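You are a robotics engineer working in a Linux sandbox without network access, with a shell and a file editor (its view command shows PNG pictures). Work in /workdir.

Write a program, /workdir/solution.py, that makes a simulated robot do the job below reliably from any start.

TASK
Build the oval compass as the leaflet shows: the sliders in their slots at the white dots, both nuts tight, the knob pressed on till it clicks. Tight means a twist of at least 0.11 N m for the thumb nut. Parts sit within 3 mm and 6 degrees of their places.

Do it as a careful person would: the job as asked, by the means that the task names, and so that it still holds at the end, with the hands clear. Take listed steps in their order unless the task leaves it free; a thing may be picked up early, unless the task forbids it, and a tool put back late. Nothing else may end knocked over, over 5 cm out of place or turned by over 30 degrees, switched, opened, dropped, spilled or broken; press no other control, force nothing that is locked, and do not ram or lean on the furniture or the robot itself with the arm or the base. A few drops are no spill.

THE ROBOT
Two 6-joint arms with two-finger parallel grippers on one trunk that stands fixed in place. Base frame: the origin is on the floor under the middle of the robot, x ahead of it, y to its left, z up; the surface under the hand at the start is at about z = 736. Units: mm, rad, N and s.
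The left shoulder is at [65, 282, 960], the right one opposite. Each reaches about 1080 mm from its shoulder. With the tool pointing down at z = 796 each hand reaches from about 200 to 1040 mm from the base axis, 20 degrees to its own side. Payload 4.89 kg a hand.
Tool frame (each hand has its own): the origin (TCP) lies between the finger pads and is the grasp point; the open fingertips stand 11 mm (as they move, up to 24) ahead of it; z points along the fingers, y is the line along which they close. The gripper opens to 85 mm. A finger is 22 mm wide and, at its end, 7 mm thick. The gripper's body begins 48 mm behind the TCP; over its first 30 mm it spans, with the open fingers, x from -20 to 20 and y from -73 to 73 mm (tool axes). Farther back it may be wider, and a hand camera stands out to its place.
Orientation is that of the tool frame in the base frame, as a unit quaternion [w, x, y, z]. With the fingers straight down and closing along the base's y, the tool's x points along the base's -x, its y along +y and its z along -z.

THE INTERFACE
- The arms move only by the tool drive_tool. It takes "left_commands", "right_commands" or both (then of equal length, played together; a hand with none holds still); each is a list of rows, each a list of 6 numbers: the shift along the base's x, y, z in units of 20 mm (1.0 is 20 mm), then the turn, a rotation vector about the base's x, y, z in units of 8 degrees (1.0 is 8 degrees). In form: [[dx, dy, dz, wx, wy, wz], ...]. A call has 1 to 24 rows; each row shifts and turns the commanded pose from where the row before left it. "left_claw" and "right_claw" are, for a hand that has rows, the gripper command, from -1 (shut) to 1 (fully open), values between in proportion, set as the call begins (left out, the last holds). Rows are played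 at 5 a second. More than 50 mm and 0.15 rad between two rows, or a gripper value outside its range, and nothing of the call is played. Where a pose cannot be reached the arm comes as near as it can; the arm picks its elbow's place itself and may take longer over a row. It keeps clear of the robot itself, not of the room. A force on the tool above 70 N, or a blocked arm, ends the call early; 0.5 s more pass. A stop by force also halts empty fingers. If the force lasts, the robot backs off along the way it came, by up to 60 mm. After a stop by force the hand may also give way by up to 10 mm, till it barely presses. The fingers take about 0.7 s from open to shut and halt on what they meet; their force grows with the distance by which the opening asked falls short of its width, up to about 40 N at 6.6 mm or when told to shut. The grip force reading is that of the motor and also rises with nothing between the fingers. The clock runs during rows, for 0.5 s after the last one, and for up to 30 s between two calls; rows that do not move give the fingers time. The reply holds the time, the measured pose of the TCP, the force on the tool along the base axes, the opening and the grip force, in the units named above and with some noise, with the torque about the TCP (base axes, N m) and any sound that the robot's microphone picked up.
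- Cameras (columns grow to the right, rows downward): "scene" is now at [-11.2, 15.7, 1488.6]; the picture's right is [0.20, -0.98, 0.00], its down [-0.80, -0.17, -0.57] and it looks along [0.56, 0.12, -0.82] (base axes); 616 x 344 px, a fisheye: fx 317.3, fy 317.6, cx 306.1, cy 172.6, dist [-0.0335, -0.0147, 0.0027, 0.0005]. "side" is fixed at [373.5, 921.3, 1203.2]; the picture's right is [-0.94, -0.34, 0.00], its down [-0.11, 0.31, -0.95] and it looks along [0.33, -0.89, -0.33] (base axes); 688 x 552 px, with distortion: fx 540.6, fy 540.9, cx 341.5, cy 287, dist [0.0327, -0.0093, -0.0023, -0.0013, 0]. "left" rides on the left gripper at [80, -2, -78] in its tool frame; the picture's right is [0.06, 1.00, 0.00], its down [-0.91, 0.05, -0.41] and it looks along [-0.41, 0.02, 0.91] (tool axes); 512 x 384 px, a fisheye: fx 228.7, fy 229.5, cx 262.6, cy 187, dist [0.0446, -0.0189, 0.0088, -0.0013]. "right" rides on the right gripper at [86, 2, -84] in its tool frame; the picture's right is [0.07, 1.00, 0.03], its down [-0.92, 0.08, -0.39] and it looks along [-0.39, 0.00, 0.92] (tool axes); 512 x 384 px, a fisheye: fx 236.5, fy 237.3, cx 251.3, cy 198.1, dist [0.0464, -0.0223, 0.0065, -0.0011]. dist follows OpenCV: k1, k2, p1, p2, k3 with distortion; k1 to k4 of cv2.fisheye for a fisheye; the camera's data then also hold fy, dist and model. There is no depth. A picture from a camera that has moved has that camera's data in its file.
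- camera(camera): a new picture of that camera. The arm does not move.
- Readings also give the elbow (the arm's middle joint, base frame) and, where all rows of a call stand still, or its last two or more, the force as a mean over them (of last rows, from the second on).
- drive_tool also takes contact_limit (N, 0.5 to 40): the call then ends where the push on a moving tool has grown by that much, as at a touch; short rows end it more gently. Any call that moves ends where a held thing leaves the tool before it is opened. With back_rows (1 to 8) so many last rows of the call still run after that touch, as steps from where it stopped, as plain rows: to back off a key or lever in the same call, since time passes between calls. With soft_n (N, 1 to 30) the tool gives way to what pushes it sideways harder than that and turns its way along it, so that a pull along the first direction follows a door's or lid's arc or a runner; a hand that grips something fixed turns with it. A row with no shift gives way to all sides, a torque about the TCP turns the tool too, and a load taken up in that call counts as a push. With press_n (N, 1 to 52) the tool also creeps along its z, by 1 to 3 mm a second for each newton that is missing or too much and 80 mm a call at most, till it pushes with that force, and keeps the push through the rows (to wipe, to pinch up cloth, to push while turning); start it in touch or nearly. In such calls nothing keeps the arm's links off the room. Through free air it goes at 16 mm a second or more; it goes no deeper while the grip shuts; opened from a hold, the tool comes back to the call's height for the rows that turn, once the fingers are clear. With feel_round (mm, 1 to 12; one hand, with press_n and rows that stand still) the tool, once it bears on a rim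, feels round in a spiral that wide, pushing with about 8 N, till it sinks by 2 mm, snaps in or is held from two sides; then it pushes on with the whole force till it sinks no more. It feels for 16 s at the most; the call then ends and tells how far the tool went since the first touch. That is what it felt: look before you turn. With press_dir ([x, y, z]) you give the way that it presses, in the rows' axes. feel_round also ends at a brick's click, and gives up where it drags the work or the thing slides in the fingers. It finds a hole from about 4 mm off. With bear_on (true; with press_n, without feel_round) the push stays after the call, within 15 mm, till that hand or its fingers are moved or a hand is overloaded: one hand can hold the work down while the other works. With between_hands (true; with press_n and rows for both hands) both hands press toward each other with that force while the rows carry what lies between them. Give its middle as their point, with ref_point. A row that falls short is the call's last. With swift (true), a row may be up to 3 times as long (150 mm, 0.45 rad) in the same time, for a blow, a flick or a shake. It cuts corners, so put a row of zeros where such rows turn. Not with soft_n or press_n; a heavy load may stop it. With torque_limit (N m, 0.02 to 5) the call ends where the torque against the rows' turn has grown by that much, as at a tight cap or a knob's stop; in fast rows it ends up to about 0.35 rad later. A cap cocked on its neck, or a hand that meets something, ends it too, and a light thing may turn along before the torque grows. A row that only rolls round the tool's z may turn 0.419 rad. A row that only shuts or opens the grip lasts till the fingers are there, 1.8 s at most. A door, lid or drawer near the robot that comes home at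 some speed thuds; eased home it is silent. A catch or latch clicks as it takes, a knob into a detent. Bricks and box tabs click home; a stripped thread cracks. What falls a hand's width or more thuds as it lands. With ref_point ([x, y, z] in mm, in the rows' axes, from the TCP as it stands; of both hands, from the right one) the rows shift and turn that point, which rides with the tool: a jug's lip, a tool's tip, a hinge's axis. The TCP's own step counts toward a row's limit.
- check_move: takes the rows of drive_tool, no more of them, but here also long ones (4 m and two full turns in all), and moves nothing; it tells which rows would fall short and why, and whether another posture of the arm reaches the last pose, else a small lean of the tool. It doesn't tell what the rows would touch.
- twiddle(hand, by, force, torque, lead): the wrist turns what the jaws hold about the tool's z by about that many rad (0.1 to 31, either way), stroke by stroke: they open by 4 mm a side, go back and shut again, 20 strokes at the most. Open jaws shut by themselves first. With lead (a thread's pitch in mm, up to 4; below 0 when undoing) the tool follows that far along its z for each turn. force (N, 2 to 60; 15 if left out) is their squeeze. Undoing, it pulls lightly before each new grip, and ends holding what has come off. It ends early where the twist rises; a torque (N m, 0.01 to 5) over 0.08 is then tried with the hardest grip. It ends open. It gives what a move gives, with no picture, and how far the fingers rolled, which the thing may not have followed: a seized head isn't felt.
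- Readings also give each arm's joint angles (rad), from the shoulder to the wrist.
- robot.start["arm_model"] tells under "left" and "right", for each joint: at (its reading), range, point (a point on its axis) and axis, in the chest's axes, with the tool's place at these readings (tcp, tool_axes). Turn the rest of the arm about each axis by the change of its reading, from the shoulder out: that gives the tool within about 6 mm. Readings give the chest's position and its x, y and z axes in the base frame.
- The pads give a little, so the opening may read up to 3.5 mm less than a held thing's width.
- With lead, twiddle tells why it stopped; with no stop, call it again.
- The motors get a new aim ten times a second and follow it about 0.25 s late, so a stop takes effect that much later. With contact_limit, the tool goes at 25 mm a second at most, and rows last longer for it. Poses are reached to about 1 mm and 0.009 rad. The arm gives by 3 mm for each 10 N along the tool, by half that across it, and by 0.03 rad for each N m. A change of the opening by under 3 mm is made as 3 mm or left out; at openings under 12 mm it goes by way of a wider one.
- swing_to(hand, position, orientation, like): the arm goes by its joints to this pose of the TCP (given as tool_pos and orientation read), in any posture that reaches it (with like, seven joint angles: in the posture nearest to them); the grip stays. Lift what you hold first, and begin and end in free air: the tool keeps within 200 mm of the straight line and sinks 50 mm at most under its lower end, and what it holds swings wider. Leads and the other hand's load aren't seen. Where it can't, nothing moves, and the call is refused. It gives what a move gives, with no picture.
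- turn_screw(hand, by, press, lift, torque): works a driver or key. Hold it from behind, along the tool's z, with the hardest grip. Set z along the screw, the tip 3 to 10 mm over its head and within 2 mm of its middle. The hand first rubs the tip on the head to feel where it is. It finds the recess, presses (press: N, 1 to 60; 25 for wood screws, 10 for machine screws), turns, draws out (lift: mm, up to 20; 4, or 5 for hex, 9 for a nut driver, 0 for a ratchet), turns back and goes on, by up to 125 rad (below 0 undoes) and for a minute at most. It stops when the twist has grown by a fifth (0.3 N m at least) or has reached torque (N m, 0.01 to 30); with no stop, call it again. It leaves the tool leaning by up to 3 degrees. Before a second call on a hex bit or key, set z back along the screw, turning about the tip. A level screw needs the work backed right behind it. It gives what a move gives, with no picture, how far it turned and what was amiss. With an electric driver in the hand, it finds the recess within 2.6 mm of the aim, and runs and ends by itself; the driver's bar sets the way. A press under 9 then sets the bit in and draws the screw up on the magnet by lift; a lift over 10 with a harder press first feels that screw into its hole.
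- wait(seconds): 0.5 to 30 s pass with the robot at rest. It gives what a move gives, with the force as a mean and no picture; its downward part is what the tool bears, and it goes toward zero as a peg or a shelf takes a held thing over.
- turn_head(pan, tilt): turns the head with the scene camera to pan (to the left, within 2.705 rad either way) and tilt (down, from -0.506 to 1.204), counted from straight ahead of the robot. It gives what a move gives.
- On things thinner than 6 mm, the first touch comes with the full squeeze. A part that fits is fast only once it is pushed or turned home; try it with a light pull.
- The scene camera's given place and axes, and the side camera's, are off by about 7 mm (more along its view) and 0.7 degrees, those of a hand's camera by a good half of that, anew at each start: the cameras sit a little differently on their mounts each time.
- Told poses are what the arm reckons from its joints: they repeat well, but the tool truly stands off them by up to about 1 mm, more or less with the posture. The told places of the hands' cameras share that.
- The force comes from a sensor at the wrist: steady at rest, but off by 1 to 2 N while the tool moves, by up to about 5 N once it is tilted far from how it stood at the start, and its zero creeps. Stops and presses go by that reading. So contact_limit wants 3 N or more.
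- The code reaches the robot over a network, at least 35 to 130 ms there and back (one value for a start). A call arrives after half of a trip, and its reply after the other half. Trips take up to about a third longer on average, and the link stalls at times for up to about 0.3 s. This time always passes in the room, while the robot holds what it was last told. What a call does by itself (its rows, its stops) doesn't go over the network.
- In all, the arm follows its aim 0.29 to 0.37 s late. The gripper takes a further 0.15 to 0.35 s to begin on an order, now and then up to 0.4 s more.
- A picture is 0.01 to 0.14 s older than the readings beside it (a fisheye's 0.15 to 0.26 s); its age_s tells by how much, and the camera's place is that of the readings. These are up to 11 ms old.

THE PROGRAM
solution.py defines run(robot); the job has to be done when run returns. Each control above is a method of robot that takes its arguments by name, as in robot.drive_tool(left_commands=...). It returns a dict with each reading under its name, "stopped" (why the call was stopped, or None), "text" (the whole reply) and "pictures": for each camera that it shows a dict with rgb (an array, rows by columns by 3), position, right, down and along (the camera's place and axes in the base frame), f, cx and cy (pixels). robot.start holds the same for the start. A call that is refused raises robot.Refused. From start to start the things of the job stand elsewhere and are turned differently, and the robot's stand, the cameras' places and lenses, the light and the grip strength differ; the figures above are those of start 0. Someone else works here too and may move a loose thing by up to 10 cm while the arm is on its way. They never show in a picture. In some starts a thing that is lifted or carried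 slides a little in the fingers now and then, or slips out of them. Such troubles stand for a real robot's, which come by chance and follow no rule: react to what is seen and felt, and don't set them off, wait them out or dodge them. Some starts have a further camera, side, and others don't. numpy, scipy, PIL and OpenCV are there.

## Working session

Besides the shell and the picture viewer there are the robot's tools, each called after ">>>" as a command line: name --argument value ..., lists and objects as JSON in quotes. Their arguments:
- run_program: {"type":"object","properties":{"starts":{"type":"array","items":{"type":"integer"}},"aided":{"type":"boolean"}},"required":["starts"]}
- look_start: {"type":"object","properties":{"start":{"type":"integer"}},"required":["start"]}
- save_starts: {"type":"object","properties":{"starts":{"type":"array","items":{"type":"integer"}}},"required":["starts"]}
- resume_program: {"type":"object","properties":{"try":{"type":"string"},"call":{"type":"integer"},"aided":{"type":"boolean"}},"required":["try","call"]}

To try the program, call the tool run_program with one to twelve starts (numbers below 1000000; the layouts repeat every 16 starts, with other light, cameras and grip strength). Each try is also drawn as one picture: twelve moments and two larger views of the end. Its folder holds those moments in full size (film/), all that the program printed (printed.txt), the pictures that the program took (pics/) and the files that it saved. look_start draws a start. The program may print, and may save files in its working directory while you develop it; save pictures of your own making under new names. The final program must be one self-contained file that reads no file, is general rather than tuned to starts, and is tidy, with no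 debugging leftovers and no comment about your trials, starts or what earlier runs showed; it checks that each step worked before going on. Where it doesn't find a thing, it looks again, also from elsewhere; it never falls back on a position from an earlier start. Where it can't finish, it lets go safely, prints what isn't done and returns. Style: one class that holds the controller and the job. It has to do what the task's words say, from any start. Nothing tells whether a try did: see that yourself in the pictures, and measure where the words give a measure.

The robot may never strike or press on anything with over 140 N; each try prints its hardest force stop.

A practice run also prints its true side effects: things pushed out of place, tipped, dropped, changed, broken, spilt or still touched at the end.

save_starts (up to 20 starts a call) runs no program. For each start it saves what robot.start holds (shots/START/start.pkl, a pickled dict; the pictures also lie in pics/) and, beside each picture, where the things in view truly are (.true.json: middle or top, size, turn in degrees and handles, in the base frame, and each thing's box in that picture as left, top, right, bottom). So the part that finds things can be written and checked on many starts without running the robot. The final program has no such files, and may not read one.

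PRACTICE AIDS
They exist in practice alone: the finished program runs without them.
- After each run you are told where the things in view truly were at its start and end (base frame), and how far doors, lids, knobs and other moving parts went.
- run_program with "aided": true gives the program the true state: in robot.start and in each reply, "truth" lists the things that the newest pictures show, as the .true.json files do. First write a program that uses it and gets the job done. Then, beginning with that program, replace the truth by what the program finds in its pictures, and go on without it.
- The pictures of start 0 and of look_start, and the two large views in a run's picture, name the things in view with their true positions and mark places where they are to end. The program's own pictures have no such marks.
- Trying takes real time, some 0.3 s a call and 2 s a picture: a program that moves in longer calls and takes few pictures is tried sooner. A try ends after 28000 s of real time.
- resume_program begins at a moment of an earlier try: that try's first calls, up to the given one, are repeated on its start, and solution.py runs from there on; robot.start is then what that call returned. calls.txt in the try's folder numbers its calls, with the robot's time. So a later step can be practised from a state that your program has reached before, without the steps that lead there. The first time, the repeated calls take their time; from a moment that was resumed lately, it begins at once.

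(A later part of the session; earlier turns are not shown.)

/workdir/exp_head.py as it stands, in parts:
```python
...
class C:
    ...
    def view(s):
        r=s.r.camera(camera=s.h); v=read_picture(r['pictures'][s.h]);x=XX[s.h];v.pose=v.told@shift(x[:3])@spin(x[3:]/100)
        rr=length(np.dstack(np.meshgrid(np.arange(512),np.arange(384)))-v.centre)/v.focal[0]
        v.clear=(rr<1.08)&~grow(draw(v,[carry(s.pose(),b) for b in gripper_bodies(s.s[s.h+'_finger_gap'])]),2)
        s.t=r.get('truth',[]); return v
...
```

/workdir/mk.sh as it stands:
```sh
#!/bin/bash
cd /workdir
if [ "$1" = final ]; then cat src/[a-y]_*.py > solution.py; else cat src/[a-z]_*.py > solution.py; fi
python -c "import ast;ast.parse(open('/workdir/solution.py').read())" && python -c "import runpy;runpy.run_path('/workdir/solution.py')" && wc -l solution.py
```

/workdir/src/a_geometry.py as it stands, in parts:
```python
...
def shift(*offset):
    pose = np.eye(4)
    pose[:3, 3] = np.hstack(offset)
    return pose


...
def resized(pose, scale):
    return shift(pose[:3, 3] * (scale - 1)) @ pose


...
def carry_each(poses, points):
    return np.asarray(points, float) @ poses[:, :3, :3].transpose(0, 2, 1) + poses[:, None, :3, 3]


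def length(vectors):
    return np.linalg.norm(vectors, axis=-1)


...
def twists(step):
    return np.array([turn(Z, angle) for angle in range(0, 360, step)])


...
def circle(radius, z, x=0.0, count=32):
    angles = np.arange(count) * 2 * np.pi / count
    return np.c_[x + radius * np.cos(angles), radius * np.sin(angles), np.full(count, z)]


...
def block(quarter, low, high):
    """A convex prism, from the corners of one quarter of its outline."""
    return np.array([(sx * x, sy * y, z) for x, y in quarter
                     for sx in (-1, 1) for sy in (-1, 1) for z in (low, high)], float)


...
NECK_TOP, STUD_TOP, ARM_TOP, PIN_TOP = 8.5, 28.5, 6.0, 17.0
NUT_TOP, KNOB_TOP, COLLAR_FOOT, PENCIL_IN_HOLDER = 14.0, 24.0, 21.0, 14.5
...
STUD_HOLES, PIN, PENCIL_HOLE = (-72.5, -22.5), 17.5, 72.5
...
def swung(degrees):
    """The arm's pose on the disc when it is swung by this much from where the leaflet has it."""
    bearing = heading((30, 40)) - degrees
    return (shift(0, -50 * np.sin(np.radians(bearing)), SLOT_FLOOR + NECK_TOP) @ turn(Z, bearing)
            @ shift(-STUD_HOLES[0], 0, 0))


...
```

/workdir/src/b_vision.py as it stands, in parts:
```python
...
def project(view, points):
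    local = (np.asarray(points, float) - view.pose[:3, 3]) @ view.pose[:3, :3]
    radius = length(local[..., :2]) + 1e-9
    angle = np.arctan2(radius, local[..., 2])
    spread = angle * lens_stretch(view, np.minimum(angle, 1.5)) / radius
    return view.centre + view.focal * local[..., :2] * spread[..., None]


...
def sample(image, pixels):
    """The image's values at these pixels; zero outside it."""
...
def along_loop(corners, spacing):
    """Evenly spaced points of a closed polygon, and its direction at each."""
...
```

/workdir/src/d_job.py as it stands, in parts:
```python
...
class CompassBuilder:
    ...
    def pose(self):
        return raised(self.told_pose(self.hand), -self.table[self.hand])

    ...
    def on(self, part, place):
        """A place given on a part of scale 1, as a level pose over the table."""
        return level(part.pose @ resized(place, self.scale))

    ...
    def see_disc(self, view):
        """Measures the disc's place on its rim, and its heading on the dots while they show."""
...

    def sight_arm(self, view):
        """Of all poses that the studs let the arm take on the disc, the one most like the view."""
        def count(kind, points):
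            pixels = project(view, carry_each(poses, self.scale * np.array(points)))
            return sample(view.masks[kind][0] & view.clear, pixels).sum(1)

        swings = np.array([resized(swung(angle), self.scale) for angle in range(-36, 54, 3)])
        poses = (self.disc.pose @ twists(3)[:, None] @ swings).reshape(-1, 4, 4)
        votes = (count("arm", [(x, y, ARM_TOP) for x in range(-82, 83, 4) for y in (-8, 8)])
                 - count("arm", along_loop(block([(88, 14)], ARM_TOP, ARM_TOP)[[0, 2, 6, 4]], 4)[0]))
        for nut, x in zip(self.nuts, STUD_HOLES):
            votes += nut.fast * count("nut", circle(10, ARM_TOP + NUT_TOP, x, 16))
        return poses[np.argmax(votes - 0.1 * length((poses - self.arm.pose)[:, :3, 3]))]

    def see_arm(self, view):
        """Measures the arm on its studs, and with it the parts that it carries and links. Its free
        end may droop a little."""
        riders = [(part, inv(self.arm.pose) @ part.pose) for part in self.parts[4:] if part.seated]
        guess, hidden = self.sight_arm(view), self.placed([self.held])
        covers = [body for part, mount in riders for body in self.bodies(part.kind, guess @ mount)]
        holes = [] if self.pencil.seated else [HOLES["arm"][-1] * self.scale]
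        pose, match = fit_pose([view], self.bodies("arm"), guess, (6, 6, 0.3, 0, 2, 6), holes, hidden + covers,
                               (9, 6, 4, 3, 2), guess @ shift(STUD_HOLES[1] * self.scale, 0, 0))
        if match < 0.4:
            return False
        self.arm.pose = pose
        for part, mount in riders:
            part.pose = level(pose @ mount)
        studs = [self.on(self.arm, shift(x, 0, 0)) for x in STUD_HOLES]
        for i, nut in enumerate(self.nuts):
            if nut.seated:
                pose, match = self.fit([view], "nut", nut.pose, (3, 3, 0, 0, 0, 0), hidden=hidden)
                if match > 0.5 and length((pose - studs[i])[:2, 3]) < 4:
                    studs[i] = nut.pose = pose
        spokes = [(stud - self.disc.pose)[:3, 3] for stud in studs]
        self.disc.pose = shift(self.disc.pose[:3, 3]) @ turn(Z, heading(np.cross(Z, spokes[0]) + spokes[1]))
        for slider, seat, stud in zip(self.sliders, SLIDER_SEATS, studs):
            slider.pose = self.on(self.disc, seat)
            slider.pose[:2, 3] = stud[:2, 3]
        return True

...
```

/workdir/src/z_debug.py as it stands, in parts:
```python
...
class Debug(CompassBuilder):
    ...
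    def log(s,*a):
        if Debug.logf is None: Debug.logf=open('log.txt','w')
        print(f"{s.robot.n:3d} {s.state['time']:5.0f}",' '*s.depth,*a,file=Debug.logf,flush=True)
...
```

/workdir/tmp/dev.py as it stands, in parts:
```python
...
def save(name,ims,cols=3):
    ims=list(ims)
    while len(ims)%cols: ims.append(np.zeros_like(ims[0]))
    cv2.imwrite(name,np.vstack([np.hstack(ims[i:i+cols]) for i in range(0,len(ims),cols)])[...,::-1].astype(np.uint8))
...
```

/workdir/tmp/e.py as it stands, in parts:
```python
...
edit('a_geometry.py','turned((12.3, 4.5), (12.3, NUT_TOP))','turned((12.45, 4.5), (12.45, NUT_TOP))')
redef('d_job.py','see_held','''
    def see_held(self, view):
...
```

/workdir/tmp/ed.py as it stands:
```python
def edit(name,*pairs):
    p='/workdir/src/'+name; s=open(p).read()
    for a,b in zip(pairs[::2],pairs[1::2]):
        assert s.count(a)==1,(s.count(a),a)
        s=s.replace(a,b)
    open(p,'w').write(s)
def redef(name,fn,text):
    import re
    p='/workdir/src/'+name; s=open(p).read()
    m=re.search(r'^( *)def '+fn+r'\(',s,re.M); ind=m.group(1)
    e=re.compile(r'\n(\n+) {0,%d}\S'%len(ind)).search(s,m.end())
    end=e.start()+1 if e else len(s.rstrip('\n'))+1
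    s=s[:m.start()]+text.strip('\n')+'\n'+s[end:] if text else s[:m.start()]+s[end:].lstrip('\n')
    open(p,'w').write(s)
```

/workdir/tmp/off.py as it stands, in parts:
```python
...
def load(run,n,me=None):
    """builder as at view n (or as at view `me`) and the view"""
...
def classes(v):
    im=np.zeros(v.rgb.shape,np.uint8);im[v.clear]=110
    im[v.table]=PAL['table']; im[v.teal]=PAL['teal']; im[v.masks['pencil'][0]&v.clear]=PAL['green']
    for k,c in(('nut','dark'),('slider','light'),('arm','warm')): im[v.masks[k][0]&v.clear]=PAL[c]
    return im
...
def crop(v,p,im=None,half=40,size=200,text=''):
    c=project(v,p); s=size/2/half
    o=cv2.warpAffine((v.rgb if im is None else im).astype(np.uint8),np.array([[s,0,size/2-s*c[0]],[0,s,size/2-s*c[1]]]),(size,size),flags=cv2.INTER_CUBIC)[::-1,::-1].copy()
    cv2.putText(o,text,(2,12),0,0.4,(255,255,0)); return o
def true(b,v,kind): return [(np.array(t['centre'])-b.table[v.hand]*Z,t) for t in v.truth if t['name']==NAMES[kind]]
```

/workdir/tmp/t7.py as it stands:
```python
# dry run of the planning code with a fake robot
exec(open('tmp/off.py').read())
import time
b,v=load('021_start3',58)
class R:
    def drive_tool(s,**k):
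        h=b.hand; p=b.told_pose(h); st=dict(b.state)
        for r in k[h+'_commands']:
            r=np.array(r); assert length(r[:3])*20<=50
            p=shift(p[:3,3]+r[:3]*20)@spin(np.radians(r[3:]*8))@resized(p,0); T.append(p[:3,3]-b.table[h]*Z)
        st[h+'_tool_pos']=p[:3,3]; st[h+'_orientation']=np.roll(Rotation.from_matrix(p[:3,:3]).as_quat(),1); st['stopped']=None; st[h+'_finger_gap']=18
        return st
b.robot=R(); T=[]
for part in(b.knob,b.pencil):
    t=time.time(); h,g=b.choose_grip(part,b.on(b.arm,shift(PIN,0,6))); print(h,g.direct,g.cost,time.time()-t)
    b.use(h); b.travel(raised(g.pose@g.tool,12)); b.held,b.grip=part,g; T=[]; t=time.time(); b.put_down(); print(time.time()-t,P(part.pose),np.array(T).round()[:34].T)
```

View /workdir/tmp/o.png

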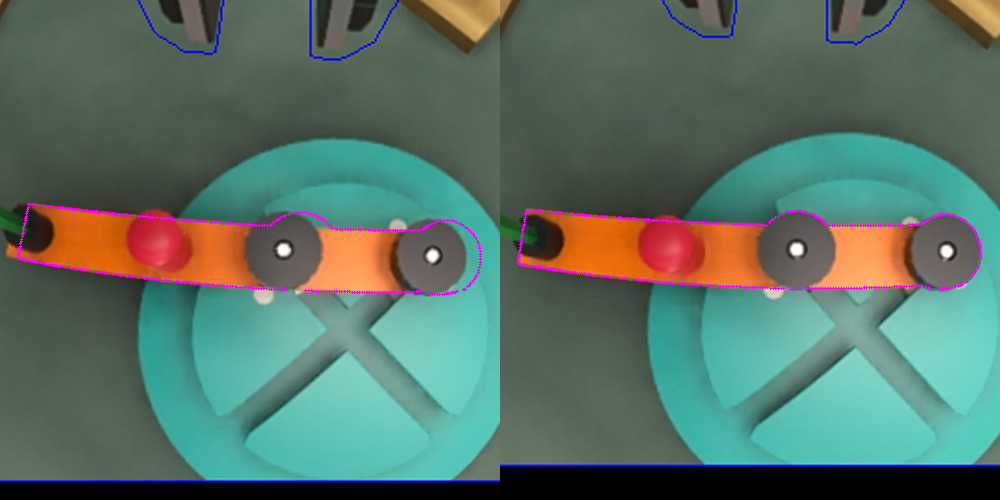

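```bash
cd /workdir; cat > tmp/t9.py <<'E'
exec(open('/workdir/tmp/off.py').read())
ims=[]
for run,n in (('025_start0',3),('024_start1',77),('024_start7',80),('024_start8',78),('024_start12',92),('024_start13',80)):
    b,v=load(run,n)
    p=b.arm.pose[:3,3]
    ims+=[crop(v,p,half=150,size=300),crop(v,p,classes(v),half=150,size=300)]
save('tmp/o.png',ims,4)
E
python tmp/t9.py
```

```text
(no output)
```

View /workdir/tmp/o.png

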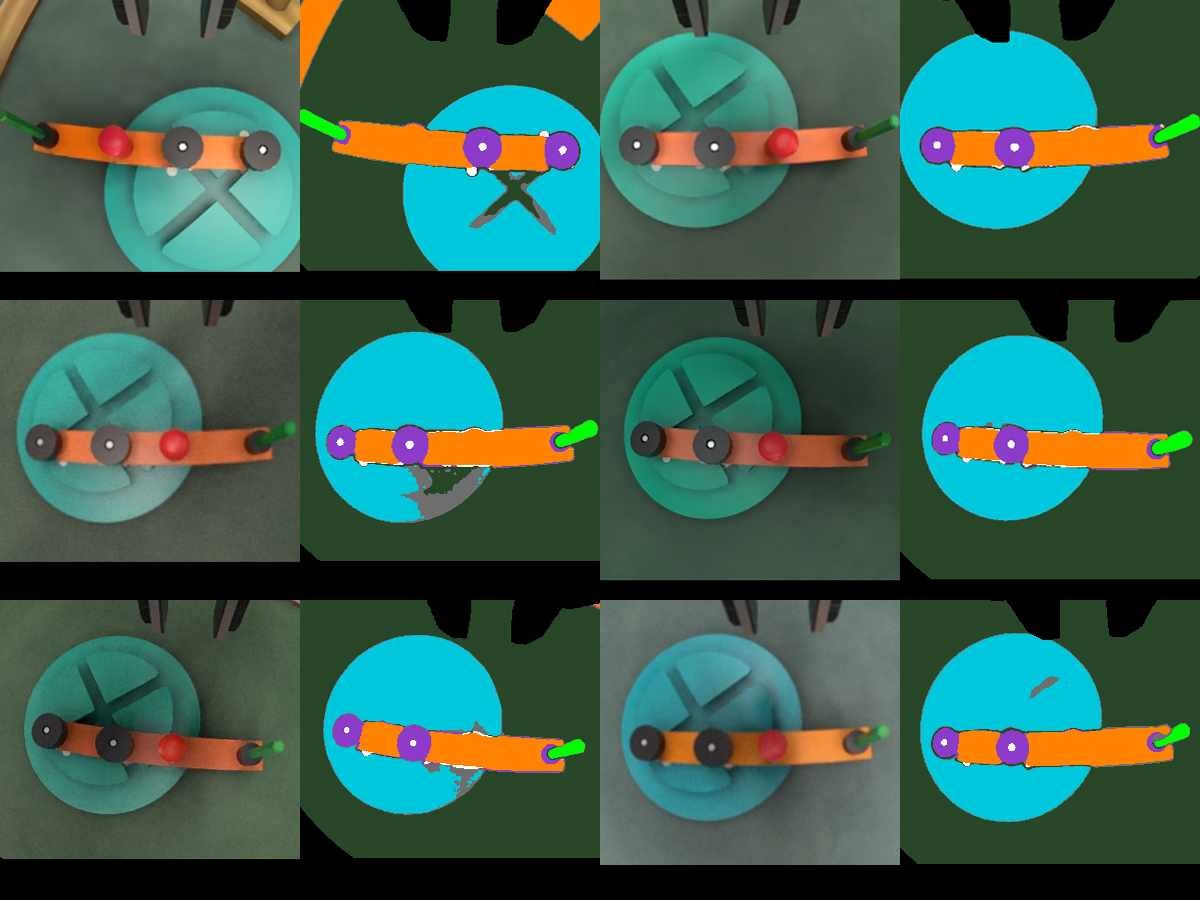

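```bash
cd /workdir; python - <<'E'
exec(open('/workdir/tmp/ed.py').read())
redef('d_job.py','sight_arm','''
    def sight_arm(self, view):
        """Of all poses that the studs let the arm take on the disc, the one most like the view."""
        def count(kind, poses, points):
            pixels = project(view, carry_each(poses, self.scale * np.array(points)))
            return sample(view.masks[kind][0] & view.clear, pixels).sum(1)

        def best(poses):
            votes = count("arm", poses, within) - count("arm", poses, around)
            for nut, x in zip(self.nuts, STUD_HOLES):
                votes += nut.fast * count("nut", poses, circle(10, ARM_TOP + NUT_TOP, x))
            return poses[np.argmax(votes - 0.1 * length((poses - self.arm.pose)[:, :3, 3]))]

        within = [(x, y, ARM_TOP) for x in range(-82, 83, 4) for y in (-8, 8)]
        around = along_loop(block([(88, 14)], ARM_TOP, ARM_TOP)[[0, 2, 6, 4]], 4)[0]
        swings = np.array([resized(swung(angle), self.scale) for angle in range(-36, 54, 3)])
        rough = best((self.disc.pose @ twists(2)[:, None] @ swings).reshape(-1, 4, 4))
        return best(rough @ [shift(x, y, 0) for x in range(-16, 17) for y in range(-2, 3)])
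''')
edit('d_job.py','''                    studs[i] = nut.pose = pose
''','''                    studs[i] = nut.pose = pose
                elif nut.fast and not self.held:
                    return False
''')
E
cat > tmp/t10.py <<'E'
exec(open('/workdir/tmp/off.py').read())
import re,time
for run in sorted(sum((glob.glob('runs/'+a) for a in sys.argv[1:]),[])):
    txt=''
    for n in re.findall(r'see_arm \(v(\d+)',open(run+'/log.txt').read()):
        res=[]
        for sw in (0,9,-9):
            b,v=load(run[5:],int(n))
            m=b.on(b.disc,swung(sw))@inv(b.on(b.disc,swung(0)))
            for p in b.parts[3:]:
                if p.seated: p.pose=m@p.pose
            t0=time.time(); ok=b.see_disc(v) and b.see_arm(v); dt=time.time()-t0
            d=true(b,v,'disc')[0][0]
            e=[]
            for s in b.sliders:
                t=min(true(b,v,'slider')+true(b,v,'nut'),key=lambda t:length((t[0]-s.pose[:3,3])[:2]))[0]
                e.append(length(((s.pose-b.disc.pose)[:3,3]-(t-d))[:2]))
            res.append(max(e) if ok else 99)
        txt+=f" {n}{'h' if b.held else ''}:{max(res):.1f}"
    print(run[5:],txt,round(dt,1))
E
python tmp/t10.py '025*' '024*'
```

```text
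024_start0  52:0.8 55h:1.0 56:0.4 59h:0.5 60:1.5 61:1.0 64h:1.1 65:1.6 66:1.0 69h:1.2 70:1.3 71:1.2 0.3
024_start1  56:1.3 57:1.2 60h:0.8 61:0.8 64h:0.8 65:0.6 70h:0.7 71:0.5 72:0.8 75h:0.7 76:0.6 77:0.7 0.4
024_start12  70:1.2 73h:1.0 74:1.0 75:0.7 78h:0.6 79:0.5 84h:0.6 85:0.5 86:0.5 87:0.4 88:0.9 91h:0.8 92:0.6 93:0.6 0.4
024_start13  56:1.3 59h:0.9 60:0.5 65h:0.6 66:0.9 67:0.8 74h:0.6 75:0.7 76:0.8 79h:1.8 80:0.9 81:0.8 0.4
024_start2  52:0.7 55h:0.7 56:1.0 57:0.9 60h:0.9 61:0.7 64h:1.2 65:0.9 66:0.6 0.4
024_start4  54:0.9 57h:0.6 58:0.5 59:0.9 62h:0.9 63:0.7 64:0.9 75h:0.8 76:0.7 77:0.8 0.4
024_start7  58:0.6 61h:0.4 62:2.2 63:1.1 68h:1.3 69:0.8 74h:1.1 75:1.0 76:0.6 79h:0.7 80:1.0 81:0.8 0.4
024_start8  57:0.9 58:0.6 61h:0.9 62:0.6 65h:0.7 66:0.4 67:0.7 72h:0.7 73:0.7 74:0.8 77h:0.8 78:0.6 79:0.8 0.4
025_start0  0:1.1 1:1.2 2:0.8 3:1.5 4:1.1 5:1.1 6:0.9 7:1.0 8:1.2 9:0.8 0.4
```

```bash
cd /workdir; ./mk.sh; python tmp/t7.py 2>&1 | tail -3
```

```text
1761 solution.py
  -246. -246.]
 [ 102.  105.  105.  105.  105.  105.  105.  105.  103.  101.   99.   97.   95.   93.   91.   89.   87.   85.   83.   81.   79.   77.   75.   73.   71.   69.   67.   67.   67.   67.   78.   89.
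   100.  111.]]
```

>>> run_program --starts '[34,35,36,37,38,41,42,43,46,47]' --aided true

```text
start 34: the program ran to its end; ended at 891 s after 390 calls; force stops 0; side effects: none; picture: runs/026_start34/film.png
truly, at the start (base frame, mm): slotted disc middle [912.0, 114.0, 755.0], turned -94.0 degrees; stud slider middle [769.0, -45.0, 761.0], turned 61.0 degrees; stud slider middle [711.0, -157.0, 761.0], turned 137.0 degrees; drawing arm middle [662.0, 82.0, 755.0], turned -150.0 degrees; collared pencil middle [1048.0, -105.0, 802.0], turned -90.0 degrees; thumb nut middle [807.0, -86.0, 754.0], turned 167.0 degrees; thumb nut middle [902.0, -179.0, 754.0], turned -63.0 degrees; guide knob middle [788.0, 30.0, 756.0], turned 55.0 degrees; set case middle [726.0, -456.0, 751.0], turned -100.0 degrees; arm rest middle [849.0, 299.0, 756.0], turned -83.0 degrees; stem cap middle [790.0, 419.0, 773.0], turned -56.0 degrees; stem cap middle [770.0, 449.0, 773.0], turned -56.0 degrees; stem cap middle [750.0, 479.0, 773.0], turned -56.0 degrees; stem cap middle [827.0, 444.0, 773.0], turned -56.0 degrees; peg block middle [788.0, 461.0, 758.0], turned -56.0 degrees; stem cap middle [807.0, 473.0, 773.0], turned -56.0 degrees
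truly, at the end (base frame, mm): slotted disc middle [631.0, 151.0, 755.0], turned -97.0 degrees; stud slider middle [627.0, 121.0, 770.0], turned 79.0 degrees; stud slider middle [589.0, 157.0, 770.0], turned -8.0 degrees; drawing arm middle [643.0, 104.0, 772.0], turned -44.0 degrees; collared pencil middle [698.0, 51.0, 787.0], turned -66.0 degrees; thumb nut middle [589.0, 157.0, 778.0], turned 128.0 degrees; thumb nut middle [627.0, 121.0, 778.0], turned -88.0 degrees; guide knob middle [657.0, 91.0, 782.0], turned 163.0 degrees; stem cap middle [750.0, 479.0, 773.0], turned -56.0 degrees; set case middle [726.0, -456.0, 751.0], turned -100.0 degrees; set case middle [740.0, -563.0, 751.0], turned -93.0 degrees; stem cap middle [770.0, 449.0, 773.0], turned -56.0 degrees; stem cap middle [787.0, 503.0, 773.0], turned -56.0 degrees; stem cap middle [790.0, 419.0, 773.0], turned -56.0 degrees; peg block middle [788.0, 461.0, 758.0], turned -56.0 degrees; stem cap middle [807.0, 473.0, 773.0], turned -56.0 degrees
The compass is built.
views 73 real 649 cpu 25

start 35: the program ran to its end; ended at 821 s after 366 calls; force stops 0; side effects: none; picture: runs/026_start35/film.png
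truly, at the start (base frame, mm): slotted disc middle [802.0, 49.0, 755.0], turned -11.0 degrees; stud slider middle [557.0, -118.0, 761.0], turned 166.0 degrees; stud slider middle [733.0, -264.0, 761.0], turned 156.0 degrees; drawing arm middle [802.0, 256.0, 755.0], turned -27.0 degrees; collared pencil middle [916.0, -240.0, 798.0], turned -104.0 degrees; thumb nut middle [834.0, -201.0, 754.0], turned 91.0 degrees; thumb nut middle [710.0, -307.0, 754.0], turned -65.0 degrees; guide knob middle [576.0, -285.0, 756.0], turned -22.0 degrees; stem cap middle [723.0, 363.0, 774.0], turned -74.0 degrees; arm rest middle [841.0, 175.0, 757.0], turned -107.0 degrees; stem cap middle [714.0, 397.0, 774.0], turned -74.0 degrees; set case middle [677.0, -559.0, 752.0], turned -105.0 degrees; stem cap middle [766.0, 375.0, 774.0], turned -74.0 degrees; stem cap middle [704.0, 432.0, 774.0], turned -74.0 degrees; peg block middle [735.0, 403.0, 759.0], turned -74.0 degrees; stem cap middle [756.0, 409.0, 774.0], turned -74.0 degrees
truly, at the end (base frame, mm): slotted disc middle [709.0, 0.0, 755.0], turned -10.0 degrees; stud slider middle [737.0, -5.0, 769.0], turned 170.0 degrees; stud slider middle [702.0, -38.0, 769.0], turned -100.0 degrees; drawing arm middle [753.0, 9.0, 771.0], turned 42.0 degrees; collared pencil middle [804.0, 56.0, 784.0], turned -94.0 degrees; thumb nut middle [737.0, -5.0, 776.0], turned -14.0 degrees; thumb nut middle [702.0, -38.0, 776.0], turned 175.0 degrees; guide knob middle [765.0, 21.0, 780.0], turned -142.0 degrees; set case middle [677.0, -559.0, 752.0], turned -105.0 degrees; stem cap middle [704.0, 432.0, 774.0], turned -74.0 degrees; set case middle [678.0, -662.0, 752.0], turned -92.0 degrees; stem cap middle [714.0, 397.0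, 774.0], turned -74.0 degrees; stem cap middle [746.0, 444.0, 774.0], turned -74.0 degrees; stem cap middle [723.0, 363.0, 774.0], turned -74.0 degrees; peg block middle [735.0, 403.0, 759.0], turned -74.0 degrees; stem cap middle [756.0, 409.0, 774.0], turned -74.0 degrees
The compass is built.
views 69 real 607 cpu 23

start 36: the program ran to its end; ended at 1166 s after 548 calls; force stops 0; side effects: none; picture: runs/026_start36/film.png
truly, at the start (base frame, mm): slotted disc middle [929.0, 183.0, 746.0], turned -69.0 degrees; stud slider middle [893.0, 20.0, 752.0], turned 40.0 degrees; stud slider middle [849.0, -106.0, 752.0], turned 139.0 degrees; drawing arm middle [737.0, 336.0, 753.0], turned -74.0 degrees; collared pencil middle [1024.0, -67.0, 787.0], turned -5.0 degrees; thumb nut middle [797.0, 109.0, 745.0], turned -39.0 degrees; thumb nut middle [827.0, 16.0, 745.0], turned -56.0 degrees; guide knob middle [886.0, -51.0, 747.0], turned 83.0 degrees; arm rest middle [793.0, 418.0, 747.0], turned -62.0 degrees; set case middle [808.0, -382.0, 743.0], turned -90.0 degrees; stem cap middle [799.0, 613.0, 765.0], turned -31.0 degrees; stem cap middle [768.0, 632.0, 765.0], turned -31.0 degrees; stem cap middle [830.0, 595.0, 765.0], turned -31.0 degrees; set case middle [808.0, -469.0, 743.0], turned -90.0 degrees; lead tube middle [936.0, 532.0, 777.0], turned -149.0 degrees; lead tube middle [915.0, 568.0, 777.0], turned -149.0 degrees
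truly, at the end (base frame, mm): slotted disc middle [678.0, 105.0, 746.0], turned -58.0 degrees; stud slider middle [693.0, 81.0, 759.0], turned -59.0 degrees; stud slider middle [646.0, 84.0, 759.0], turned -147.0 degrees; drawing arm middle [714.0, 81.0, 761.0], turned -2.0 degrees; collared pencil middle [781.0, 78.0, 774.0], turned 27.0 degrees; thumb nut middle [646.0, 84.0, 766.0], turned -123.0 degrees; thumb nut middle [693.0, 81.0, 766.0], turned -138.0 degrees; guide knob middle [730.0, 80.0, 770.0], turned 149.0 degrees; stem cap middle [768.0, 632.0, 765.0], turned -31.0 degrees; stem cap middle [799.0, 613.0, 765.0], turned -31.0 degrees; stem cap middle [790.0, 669.0, 765.0], turned -31.0 degrees; set case middle [808.0, -469.0, 743.0], turned -90.0 degrees
pencil: the pencil is not to be found
The compass is built.
views 132 real 803 cpu 40

start 37: the program ran to its end; ended at 1048 s after 466 calls; force stops 0; side effects: none; picture: runs/026_start37/film.png
truly, at the start (base frame, mm): slotted disc middle [708.0, 170.0, 747.0], turned 75.0 degrees; stud slider middle [675.0, -106.0, 754.0], turned 128.0 degrees; stud slider middle [536.0, -68.0, 754.0], turned -170.0 degrees; drawing arm middle [892.0, 179.0, 748.0], turned -90.0 degrees; collared pencil middle [844.0, -90.0, 791.0], turned -107.0 degrees; thumb nut middle [852.0, 47.0, 746.0], turned 0.0 degrees; thumb nut middle [708.0, -32.0, 746.0], turned -162.0 degrees; guide knob middle [865.0, -1.0, 748.0], turned 77.0 degrees; stem cap middle [626.0, 458.0, 767.0], turned -40.0 degrees; stem cap middle [598.0, 481.0, 767.0], turned -40.0 degrees; stem cap middle [571.0, 505.0, 767.0], turned -40.0 degrees; stem cap middle [654.0, 492.0, 767.0], turned -40.0 degrees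; arm rest middle [744.0, 351.0, 748.0], turned -101.0 degrees; stem cap middle [627.0, 515.0, 767.0], turned -40.0 degrees; peg block middle [612.0, 498.0, 752.0], turned -40.0 degrees; stem cap middle [599.0, 538.0, 767.0], turned -40.0 degrees
truly, at the end (base frame, mm): slotted disc middle [658.0, 125.0, 747.0], turned 78.0 degrees; stud slider middle [696.0, 117.0, 761.0], turned 168.0 degrees; stud slider middle [664.0, 154.0, 761.0], turned -102.0 degrees; drawing arm middle [649.0, 170.0, 764.0], turned 132.0 degrees; collared pencil middle [602.0, 223.0, 777.0], turned -76.0 degrees; thumb nut middle [664.0, 154.0, 769.0], turned 26.0 degrees; thumb nut middle [696.0, 117.0, 769.0], turned 180.0 degrees; guide knob middle [638.0, 183.0, 773.0], turned 21.0 degrees; stem cap middle [571.0, 505.0, 767.0], turned -40.0 degrees; stem cap middle [599.0, 538.0, 767.0], turned -40.0 degrees; stem cap middle [598.0, 481.0, 767.0], turned -40.0 degrees; stem cap middle [627.0, 515.0, 767.0], turned -40.0 degrees; stem cap middle [626.0, 458.0, 767.0], turned -40.0 degrees; peg block middle [612.0, 498.0, 752.0], turned -40.0 degrees; stem cap middle [654.0, 492.0, 767.0], turned -40.0 degrees; set case middle [698.0, -433.0, 745.0], turned -70.0 degrees
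first slider: the slider left the fingers
first slider: the jaws did not close on the slider
second slider: the slider does not sit in the fingers as it was taken
arm: the fingers met something on their way to the arm
The compass is built.
views 91 real 712 cpu 32

start 38: the program ran to its end; ended at 834 s after 378 calls; force stops 0; side effects: none; picture: runs/026_start38/film.png
truly, at the start (base frame, mm): slotted disc middle [811.0, 50.0, 755.0], turned -11.0 degrees; stud slider middle [571.0, -112.0, 761.0], turned 165.0 degrees; stud slider middle [629.0, -62.0, 761.0], turned -48.0 degrees; drawing arm middle [856.0, 54.0, 772.0], turned 7.0 degrees; collared pencil middle [866.0, -135.0, 803.0], turned -109.0 degrees; thumb nut middle [688.0, -79.0, 754.0], turned 180.0 degrees; thumb nut middle [711.0, -137.0, 754.0], turned 169.0 degrees; guide knob middle [700.0, 4.0, 756.0], turned -11.0 degrees; arm rest middle [777.0, 290.0, 755.0], turned -109.0 degrees; stem cap middle [642.0, 441.0, 773.0], turned -97.0 degrees; stem cap middle [598.0, 446.0, 773.0], turned -97.0 degrees; stem cap middle [646.0, 476.0, 773.0], turned -97.0 degrees; stem cap middle [603.0, 482.0, 773.0], turned -97.0 degrees; peg block middle [624.0, 479.0, 758.0], turned -97.0 degrees; stem cap middle [651.0, 512.0, 773.0], turned -97.0 degrees; stem cap middle [607.0, 518.0, 773.0], turned -97.0 degrees
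truly, at the end (base frame, mm): slotted disc middle [656.0, 51.0, 755.0], turned -13.0 degrees; stud slider middle [646.0, 9.0, 770.0], turned -103.0 degrees; stud slider middle [687.0, 43.0, 770.0], turned -13.0 degrees; drawing arm middle [705.0, 59.0, 773.0], turned 40.0 degrees; collared pencil middle [765.0, 108.0, 787.0], turned -96.0 degrees; thumb nut middle [687.0, 43.0, 778.0], turned 67.0 degrees; thumb nut middle [646.0, 9.0, 778.0], turned 65.0 degrees; guide knob middle [720.0, 71.0, 783.0], turned 20.0 degrees; stem cap middle [607.0, 518.0, 773.0], turned -97.0 degrees; stem cap middle [603.0, 482.0, 773.0], turned -97.0 degrees; stem cap middle [598.0, 446.0, 773.0], turned -97.0 degrees; stem cap middle [651.0, 512.0, 773.0], turned -97.0 degrees; stem cap middle [646.0, 476.0, 773.0], turned -97.0 degrees; peg block middle [624.0, 479.0, 758.0], turned -97.0 degrees; stem cap middle [642.0, 441.0, 773.0], turned -97.0 degrees; set case middle [682.0, -573.0, 751.0], turned -89.0 degrees
The compass is built.
views 74 real 605 cpu 27

start 41: the program ran to its end; ended at 805 s after 368 calls; force stops 0; side effects: none; picture: runs/026_start41/film.png
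truly, at the start (base frame, mm): slotted disc middle [499.0, 215.0, 752.0], turned 152.0 degrees; stud slider middle [671.0, 161.0, 758.0], turned -10.0 degrees; stud slider middle [797.0, 106.0, 758.0], turned 165.0 degrees; drawing arm middle [852.0, 235.0, 753.0], turned -70.0 degrees; collared pencil middle [844.0, 54.0, 795.0], turned -71.0 degrees; thumb nut middle [524.0, 69.0, 751.0], turned -105.0 degrees; thumb nut middle [705.0, 3.0, 751.0], turned -104.0 degrees; guide knob middle [640.0, 218.0, 753.0], turned 5.0 degrees; arm rest middle [662.0, 413.0, 753.0], turned -82.0 degrees; stem cap middle [597.0, 577.0, 772.0], turned -88.0 degrees; stem cap middle [553.0, 575.0, 772.0], turned -88.0 degrees; lead tube middle [801.0, 571.0, 784.0], turned -134.0 degrees; lead tube middle [771.0, 600.0, 784.0], turned -134.0 degrees; stem cap middle [596.0, 613.0, 772.0], turned -88.0 degrees; lead tube middle [741.0, 630.0, 784.0], turned -134.0 degrees; stem cap middle [552.0, 611.0, 772.0], turned -88.0 degrees
truly, at the end (base frame, mm): slotted disc middle [530.0, 176.0, 752.0], turned 156.0 degrees; stud slider middle [545.0, 211.0, 766.0], turned 66.0 degrees; stud slider middle [504.0, 187.0, 766.0], turned 156.0 degrees; drawing arm middle [485.0, 176.0, 768.0], turned -149.0 degrees; collared pencil middle [425.0, 140.0, 781.0], turned -134.0 degrees; thumb nut middle [504.0, 187.0, 773.0], turned -167.0 degrees; thumb nut middle [545.0, 211.0, 773.0], turned -173.0 degrees; guide knob middle [470.0, 167.0, 777.0], turned 173.0 degrees; stem cap middle [553.0, 575.0, 772.0], turned -88.0 degrees; stem cap middle [597.0, 577.0, 772.0], turned -88.0 degrees; peg block middle [574.0, 612.0, 757.0], turned -88.0 degrees; arm rest middle [662.0, 413.0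, 753.0], turned -82.0 degrees; set case middle [694.0, -426.0, 750.0], turned -84.0 degrees; lead tube middle [741.0, 630.0, 784.0], turned -134.0 degrees; lead tube middle [771.0, 600.0, 784.0], turned -134.0 degrees; set case middle [685.0, -339.0, 750.0], turned -84.0 degrees
The compass is built.
views 72 real 576 cpu 25

start 42: the program ran to its end; ended at 838 s after 375 calls; force stops 0; side effects: none; picture: runs/026_start42/film.png
truly, at the start (base frame, mm): slotted disc middle [820.0, 2.0, 750.0], turned -106.0 degrees; stud slider middle [758.0, -121.0, 756.0], turned -167.0 degrees; stud slider middle [757.0, -229.0, 756.0], turned -90.0 degrees; drawing arm middle [775.0, 212.0, 750.0], turned 152.0 degrees; collared pencil middle [834.0, -122.0, 793.0], turned -103.0 degrees; thumb nut middle [572.0, -34.0, 749.0], turned 83.0 degrees; thumb nut middle [655.0, -34.0, 749.0], turned 163.0 degrees; guide knob middle [636.0, -85.0, 751.0], turned -173.0 degrees; set case middle [640.0, -447.0, 747.0], turned -93.0 degrees; set case middle [591.0, -562.0, 747.0], turned -86.0 degrees; case lid middle [824.0, -509.0, 750.0], turned -98.0 degrees
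truly, at the end (base frame, mm): slotted disc middle [678.0, 76.0, 750.0], turned -102.0 degrees; stud slider middle [640.0, 84.0, 763.0], turned 168.0 degrees; stud slider middle [672.0, 49.0, 763.0], turned -105.0 degrees; drawing arm middle [687.0, 33.0, 766.0], turned -47.0 degrees; collared pencil middle [733.0, -18.0, 779.0], turned -92.0 degrees; thumb nut middle [672.0, 48.0, 771.0], turned 178.0 degrees; thumb nut middle [640.0, 84.0, 771.0], turned -160.0 degrees; guide knob middle [698.0, 21.0, 775.0], turned 25.0 degrees; set case middle [591.0, -562.0, 747.0], turned -86.0 degrees; stem cap middle [668.0, 550.0, 769.0], turned -92.0 degrees; stem cap middle [667.0, 514.0, 769.0], turned -92.0 degrees; stem cap middle [666.0, 478.0, 769.0], turned -92.0 degrees; set case middle [640.0, -447.0, 747.0], turned -93.0 degrees; peg block middle [689.0, 513.0, 754.0], turned -92.0 degrees; stem cap middle [712.0, 549.0, 769.0], turned -92.0 degrees; stem cap middle [711.0, 513.0, 769.0], turned -92.0 degrees
The compass is built.
views 70 real 600 cpu 24

start 43: the program ran to its end; ended at 882 s after 390 calls; force stops 0; side effects: none; picture: runs/026_start43/film.png
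truly, at the start (base frame, mm): slotted disc middle [814.0, 137.0, 749.0], turned -135.0 degrees; stud slider middle [774.0, -172.0, 755.0], turned -129.0 degrees; stud slider middle [588.0, -128.0, 755.0], turned 103.0 degrees; drawing arm middle [769.0, -5.0, 754.0], turned -92.0 degrees; collared pencil middle [938.0, -41.0, 796.0], turned -109.0 degrees; thumb nut middle [730.0, -16.0, 748.0], turned -155.0 degrees; thumb nut middle [843.0, -72.0, 748.0], turned -149.0 degrees; guide knob middle [584.0, 19.0, 750.0], turned 52.0 degrees; stem cap middle [627.0, 476.0, 767.0], turned -123.0 degrees; set case middle [747.0, -406.0, 745.0], turned -92.0 degrees; stem cap middle [590.0, 500.0, 767.0], turned -123.0 degrees; arm rest middle [802.0, 364.0, 749.0], turned -93.0 degrees; stem cap middle [647.0, 506.0, 767.0], turned -123.0 degrees; stem cap middle [610.0, 530.0, 767.0], turned -123.0 degrees
truly, at the end (base frame, mm): slotted disc middle [648.0, 124.0, 749.0], turned -130.0 degrees; stud slider middle [616.0, 151.0, 764.0], turned 137.0 degrees; stud slider middle [628.0, 100.0, 764.0], turned 46.0 degrees; drawing arm middle [632.0, 76.0, 766.0], turned -78.0 degrees; collared pencil middle [649.0, 1.0, 781.0], turned -91.0 degrees; thumb nut middle [616.0, 151.0, 772.0], turned 172.0 degrees; thumb nut middle [628.0, 100.0, 772.0], turned 174.0 degrees; guide knob middle [636.0, 58.0, 776.0], turned 32.0 degrees; stem cap middle [590.0, 500.0, 767.0], turned -123.0 degrees; stem cap middle [610.0, 530.0, 767.0], turned -123.0 degrees; stem cap middle [630.0, 560.0, 767.0], turned -123.0 degrees; stem cap middle [627.0, 476.0, 767.0], turned -123.0 degrees; stem cap middle [647.0, 506.0, 767.0], turned -123.0 degrees; peg block middle [628.0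, 518.0, 752.0], turned -123.0 degrees; stem cap middle [666.0, 536.0, 767.0], turned -123.0 degrees; lead tube middle [776.0, 482.0, 778.0], turned -31.0 degrees
The compass is built.
views 74 real 654 cpu 27

start 46: the program ran to its end; ended at 790 s after 360 calls; force stops 0; side effects: none; picture: runs/026_start46/film.png
truly, at the start (base frame, mm): slotted disc middle [583.0, 25.0, 754.0], turned -14.0 degrees; stud slider middle [664.0, -72.0, 760.0], turned 120.0 degrees; stud slider middle [718.0, -104.0, 760.0], turned 63.0 degrees; drawing arm middle [877.0, -11.0, 754.0], turned -1.0 degrees; collared pencil middle [915.0, -150.0, 798.0], turned -62.0 degrees; thumb nut middle [789.0, -125.0, 753.0], turned 100.0 degrees; thumb nut middle [633.0, -127.0, 753.0], turned 60.0 degrees; guide knob middle [735.0, 24.0, 758.0], turned -68.0 degrees; set case middle [654.0, -465.0, 751.0], turned -100.0 degrees; arm rest middle [803.0, 227.0, 755.0], turned -108.0 degrees
truly, at the end (base frame, mm): slotted disc middle [582.0, 26.0, 754.0], turned -10.0 degrees; stud slider middle [610.0, 22.0, 768.0], turned 170.0 degrees; stud slider middle [576.0, -14.0, 768.0], turned 80.0 degrees; drawing arm middle [626.0, 39.0, 770.0], turned 47.0 degrees; collared pencil middle [675.0, 93.0, 784.0], turned -22.0 degrees; thumb nut middle [576.0, -14.0, 776.0], turned -105.0 degrees; thumb nut middle [610.0, 22.0, 775.0], turned -163.0 degrees; guide knob middle [638.0, 52.0, 780.0], turned -58.0 degrees; set case middle [649.0, -576.0, 751.0], turned -85.0 degrees; set case middle [654.0, -465.0, 751.0], turned -100.0 degrees; stem cap middle [677.0, 450.0, 773.0], turned -125.0 degrees; stem cap middle [697.0, 480.0, 773.0], turned -125.0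 degrees; stem cap middle [713.0, 425.0, 773.0], turned -125.0 degrees; peg block middle [715.0, 467.0, 758.0], turned -125.0 degrees
The compass is built.
views 69 real 577 cpu 25

start 47: the program ran to its end; ended at 986 s after 452 calls; force stops 0; side effects: none; picture: runs/026_start47/film.png
truly, at the start (base frame, mm): slotted disc middle [785.0, -10.0, 746.0], turned -29.0 degrees; stud slider middle [643.0, -165.0, 751.0], turned 97.0 degrees; stud slider middle [670.0, -97.0, 751.0], turned 126.0 degrees; drawing arm middle [679.0, 205.0, 758.0], turned 116.0 degrees; collared pencil middle [910.0, -200.0, 788.0], turned -79.0 degrees; thumb nut middle [653.0, -43.0, 745.0], turned -26.0 degrees; thumb nut middle [626.0, 51.0, 745.0], turned -140.0 degrees; guide knob middle [738.0, -197.0, 746.0], turned -44.0 degrees; arm rest middle [704.0, 222.0, 747.0], turned -123.0 degrees; stem cap middle [611.0, 394.0, 765.0], turned -87.0 degrees; stem cap middle [655.0, 397.0, 765.0], turned -87.0 degrees; stem cap middle [609.0, 430.0, 765.0], turned -87.0 degrees; set case middle [652.0, -520.0, 743.0], turned -91.0 degrees; stem cap middle [653.0, 432.0, 765.0], turned -87.0 degrees; peg block middle [631.0, 431.0, 750.0], turned -87.0 degrees; stem cap middle [607.0, 466.0, 765.0], turned -87.0 degrees
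truly, at the end (base frame, mm): slotted disc middle [729.0, 26.0, 746.0], turned -65.0 degrees; stud slider middle [740.0, 0.0, 759.0], turned 114.0 degrees; stud slider middle [694.0, 10.0, 759.0], turned -156.0 degrees; drawing arm middle [760.0, -6.0, 761.0], turned -13.0 degrees; collared pencil middle [827.0, -21.0, 774.0], turned -71.0 degrees; thumb nut middle [694.0, 10.0, 766.0], turned -108.0 degrees; thumb nut middle [740.0, 0.0, 766.0], turned 140.0 degrees; guide knob middle [777.0, -9.0, 770.0], turned 165.0 degrees; stem cap middle [607.0, 466.0, 765.0], turned -87.0 degrees; stem cap middle [609.0, 430.0, 765.0], turned -87.0 degrees; stem cap middle [651.0, 468.0, 765.0], turned -87.0 degrees; stem cap middle [611.0, 394.0, 765.0], turned -87.0 degrees; stem cap middle [653.0, 432.0, 765.0], turned -87.0 degrees; set case middle [652.0, -520.0, 743.0], turned -91.0 degrees; peg block middle [631.0, 431.0, 750.0], turned -87.0 degrees; stem cap middle [655.0, 397.0, 765.0], turned -87.0 degrees
disc: the views of the disc's dots do not agree
The compass is built.
views 96 real 707 cpu 30
```

```bash
cd /workdir; grep -n "fit_knob" runs/026_start36/log.txt; awk '/fit_knob/{f=1} f' runs/026_start36/log.txt | grep -E "pencil" | grep -v " fit " | sed -E 's/ +/ /g' | cut -c1-170 | head -40
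```

```text
396:399   846  fit_knob () -> None 
404 862 sight_part (v73, pencil) -> None 
406 864 sight_part (v74, pencil) -> None 
408 867 sight_part (v75, pencil) -> None 
410 870 sight_part (v76, pencil) -> None 
 pencil <[1024.4 -67.4 13.5] h158.2 t0.0> ERR [ 0.4 -0.4 0.6] true yaw -5.0 tilt 0
431 918 sight_part (v85, pencil) -> None 
433 921 sight_part (v86, pencil) -> None 
435 924 sight_part (v87, pencil) -> None 
437 926 sight_part (v88, pencil) -> None 
 pencil <[1165.1 -0. 9.3] h25.0 t94.0> ERR [109.2 52.1 -41.4] true yaw -5.0 tilt 0
458 976 sight_part (v97, pencil) -> None 
460 979 sight_part (v98, pencil) -> None 
462 981 sight_part (v99, pencil) -> sight(0.86 [1061. -53. 6.]) 
464 984 sight_part (v100, pencil) -> sight(0.43 [1165. -5. 6.]) 
464 984 measure (pencil, (v99, v100), (sight(0.86 [1061. -53. 6.]), sight(0.43 [1165. -5. 6.]))) -> False pencil <[1117.6 -21.8 9.3] h-160.0 t94.0> ERR [126.7 57.2 -41.6]
466 986 sight_part (v101, pencil) -> sight(0.74 [1070. -66. 6.]) 
468 990 sight_part (v102, pencil) -> None 
468 990 fit_pencil () RAISED the pencil is not to be found
 pencil <[1156.9 -103.3 9.3] h-15.4 t94.0> ERR [ 98.9 -27. -41.4] true yaw -5.0 tilt 0
491 1042 sight_part (v111, pencil) -> sight(0.50 [1109. -100. 6.]) 
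493 1044 sight_part (v112, pencil) -> sight(0.57 [1030. -59. 64.]) 
493 1044 measure (pencil, (v111, v112), (sight(0.50 [1109. -100. 6.]), sight(0.57 [1030. -59. 64.]))) -> False pencil <[1029.6 -58.9 13.5] h49.4 t0.0> ERR [5.6 8.1 0.3] t
495 1048 sight_part (v113, pencil) -> sight(0.48 [1059. -9. 6.]) 
497 1051 sight_part (v114, pencil) -> None 
499 1053 sight_part (v115, pencil) -> None 
501 1057 sight_part (v116, pencil) -> None 
 pencil <[1150.8 -209. 9.3] h-48.8 t94.0> ERR [ 103.6 -115.5 -41.4] true yaw -5.0 tilt 0
522 1107 sight_part (v125, pencil) -> sight(0.68 [1028. -66. 64.]) 
524 1110 sight_part (v126, pencil) -> sight(0.41 [1092. -40. 6.]) 
524 1110 measure (pencil, (v125, v126), (sight(0.68 [1028. -66. 64.]), sight(0.41 [1092. -40. 6.]))) -> False pencil <[1042.4 -47.9 9.3] h-171.3 t94.0> ERR [ 53.3 24.5 -4
526 1113 sight_part (v127, pencil) -> sight(0.43 [1045. 4. 6.]) 
528 1117 sight_part (v128, pencil) -> sight(0.50 [1026. -67. 64.]) 
528 1117 measure (pencil, (v127, v128), (sight(0.43 [1045. 4. 6.]), sight(0.50 [1026. -67. 64.]))) -> True pencil <[1024.1 -66.7 13.5] h172.4 t0.0> ERR [0.1 0.3 0.3] true
528 1117 choose_grip (pencil, <[778.9 78.1 1.6] h-2.3 t0.0>) -> (right, grip(lean 38 cost 18.0 direct True at [-2.5 0. 38.7])) 
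531 1126 grasp (pencil, grip(lean 38 cost 18.0 direct True at [-2.6 0. 39.3])) -> None 
535 1135 see_held (v129) -> None pencil <[767.5 113.2 32.3] h-118.7 t35.9> ERR [-0.7 -0. 0.5] true yaw 61.0 tilt 35
544 1156 confirm (pencil, <[57.5 0. 6. ] h0.0 t0.0>) -> None 
546 1159 fit_pencil () -> None 
```

View /workdir/runs/026_start36/film.png

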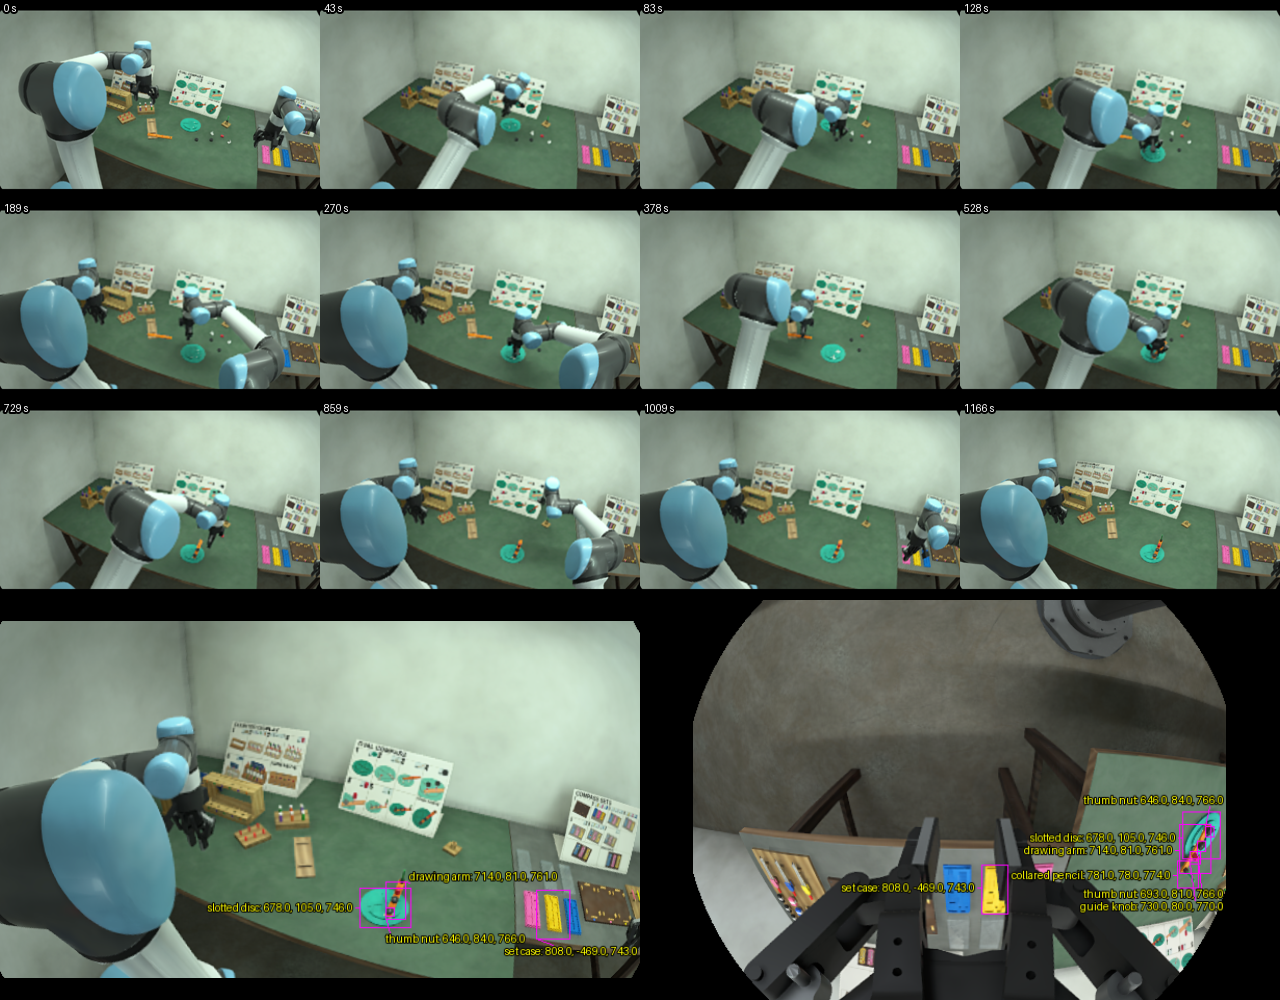

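```bash
cd /workdir; cat > tmp/t9.py <<'E'
exec(open('/workdir/tmp/off.py').read())
ims=[]
for n in (73,74,75,76,111,128):
    b,v=load('026_start36',n)
    p=true(b,v,'pencil')[0][0]+15*Z
    ims+=[crop(v,p,half=50,size=250),crop(v,p,classes(v),half=50,size=250)]
    q=project(v,np.array([p+z*Z for z in (-8,0,8,15)])); print(n,b.table_tint[v.hand].round(2),(sample(v.tint,q)-b.table_tint[v.hand]).round(2).tolist(),sample(v.rgb,q)[1].round())
save('tmp/o.png',ims,4)
E
python tmp/t9.py | sed -E 's/([0-9]\.[0-9]{2})[0-9]+/\1/g'
```

```text
73 [-0.18 -0.17  4.73] [[-0.79, -0.37, -0.33], [-0.81, -0.36, -0.33], [-0.81, -0.36, -0.31], [-0.81, -0.34, -0.28]] [ 39. 126.  70.]
74 [-0.18 -0.17  4.73] [[-0.86, -0.37, -0.56], [-0.83, -0.36, -0.56], [-0.86, -0.37, -0.57], [-0.88, -0.37, -0.56]] [28. 97. 52.]
75 [-0.18 -0.17  4.73] [[-0.82, -0.37, -0.38], [-0.85, -0.37, -0.43], [-0.83, -0.34, -0.40], [-0.87, -0.37, -0.40]] [ 34. 115.  63.]
76 [-0.18 -0.17  4.73] [[-0.87, -0.37, -0.52], [-0.86, -0.36, -0.5], [-0.89, -0.37, -0.56], [-0.89, -0.37, -0.55]] [ 31. 105.  58.]
111 [-0.18 -0.17  4.73] [[-0.82, -0.36, -0.36], [-0.81, -0.36, -0.36], [-0.81, -0.36, -0.34], [-0.82, -0.36, -0.31]] [ 39. 122.  68.]
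128 [-0.18 -0.17  4.73] [[-0.83, -0.37, -0.49], [-0.81, -0.36, -0.49], [-0.81, -0.34, -0.43], [-0.81, -0.34, -0.40]] [ 32. 106.  58.]
```

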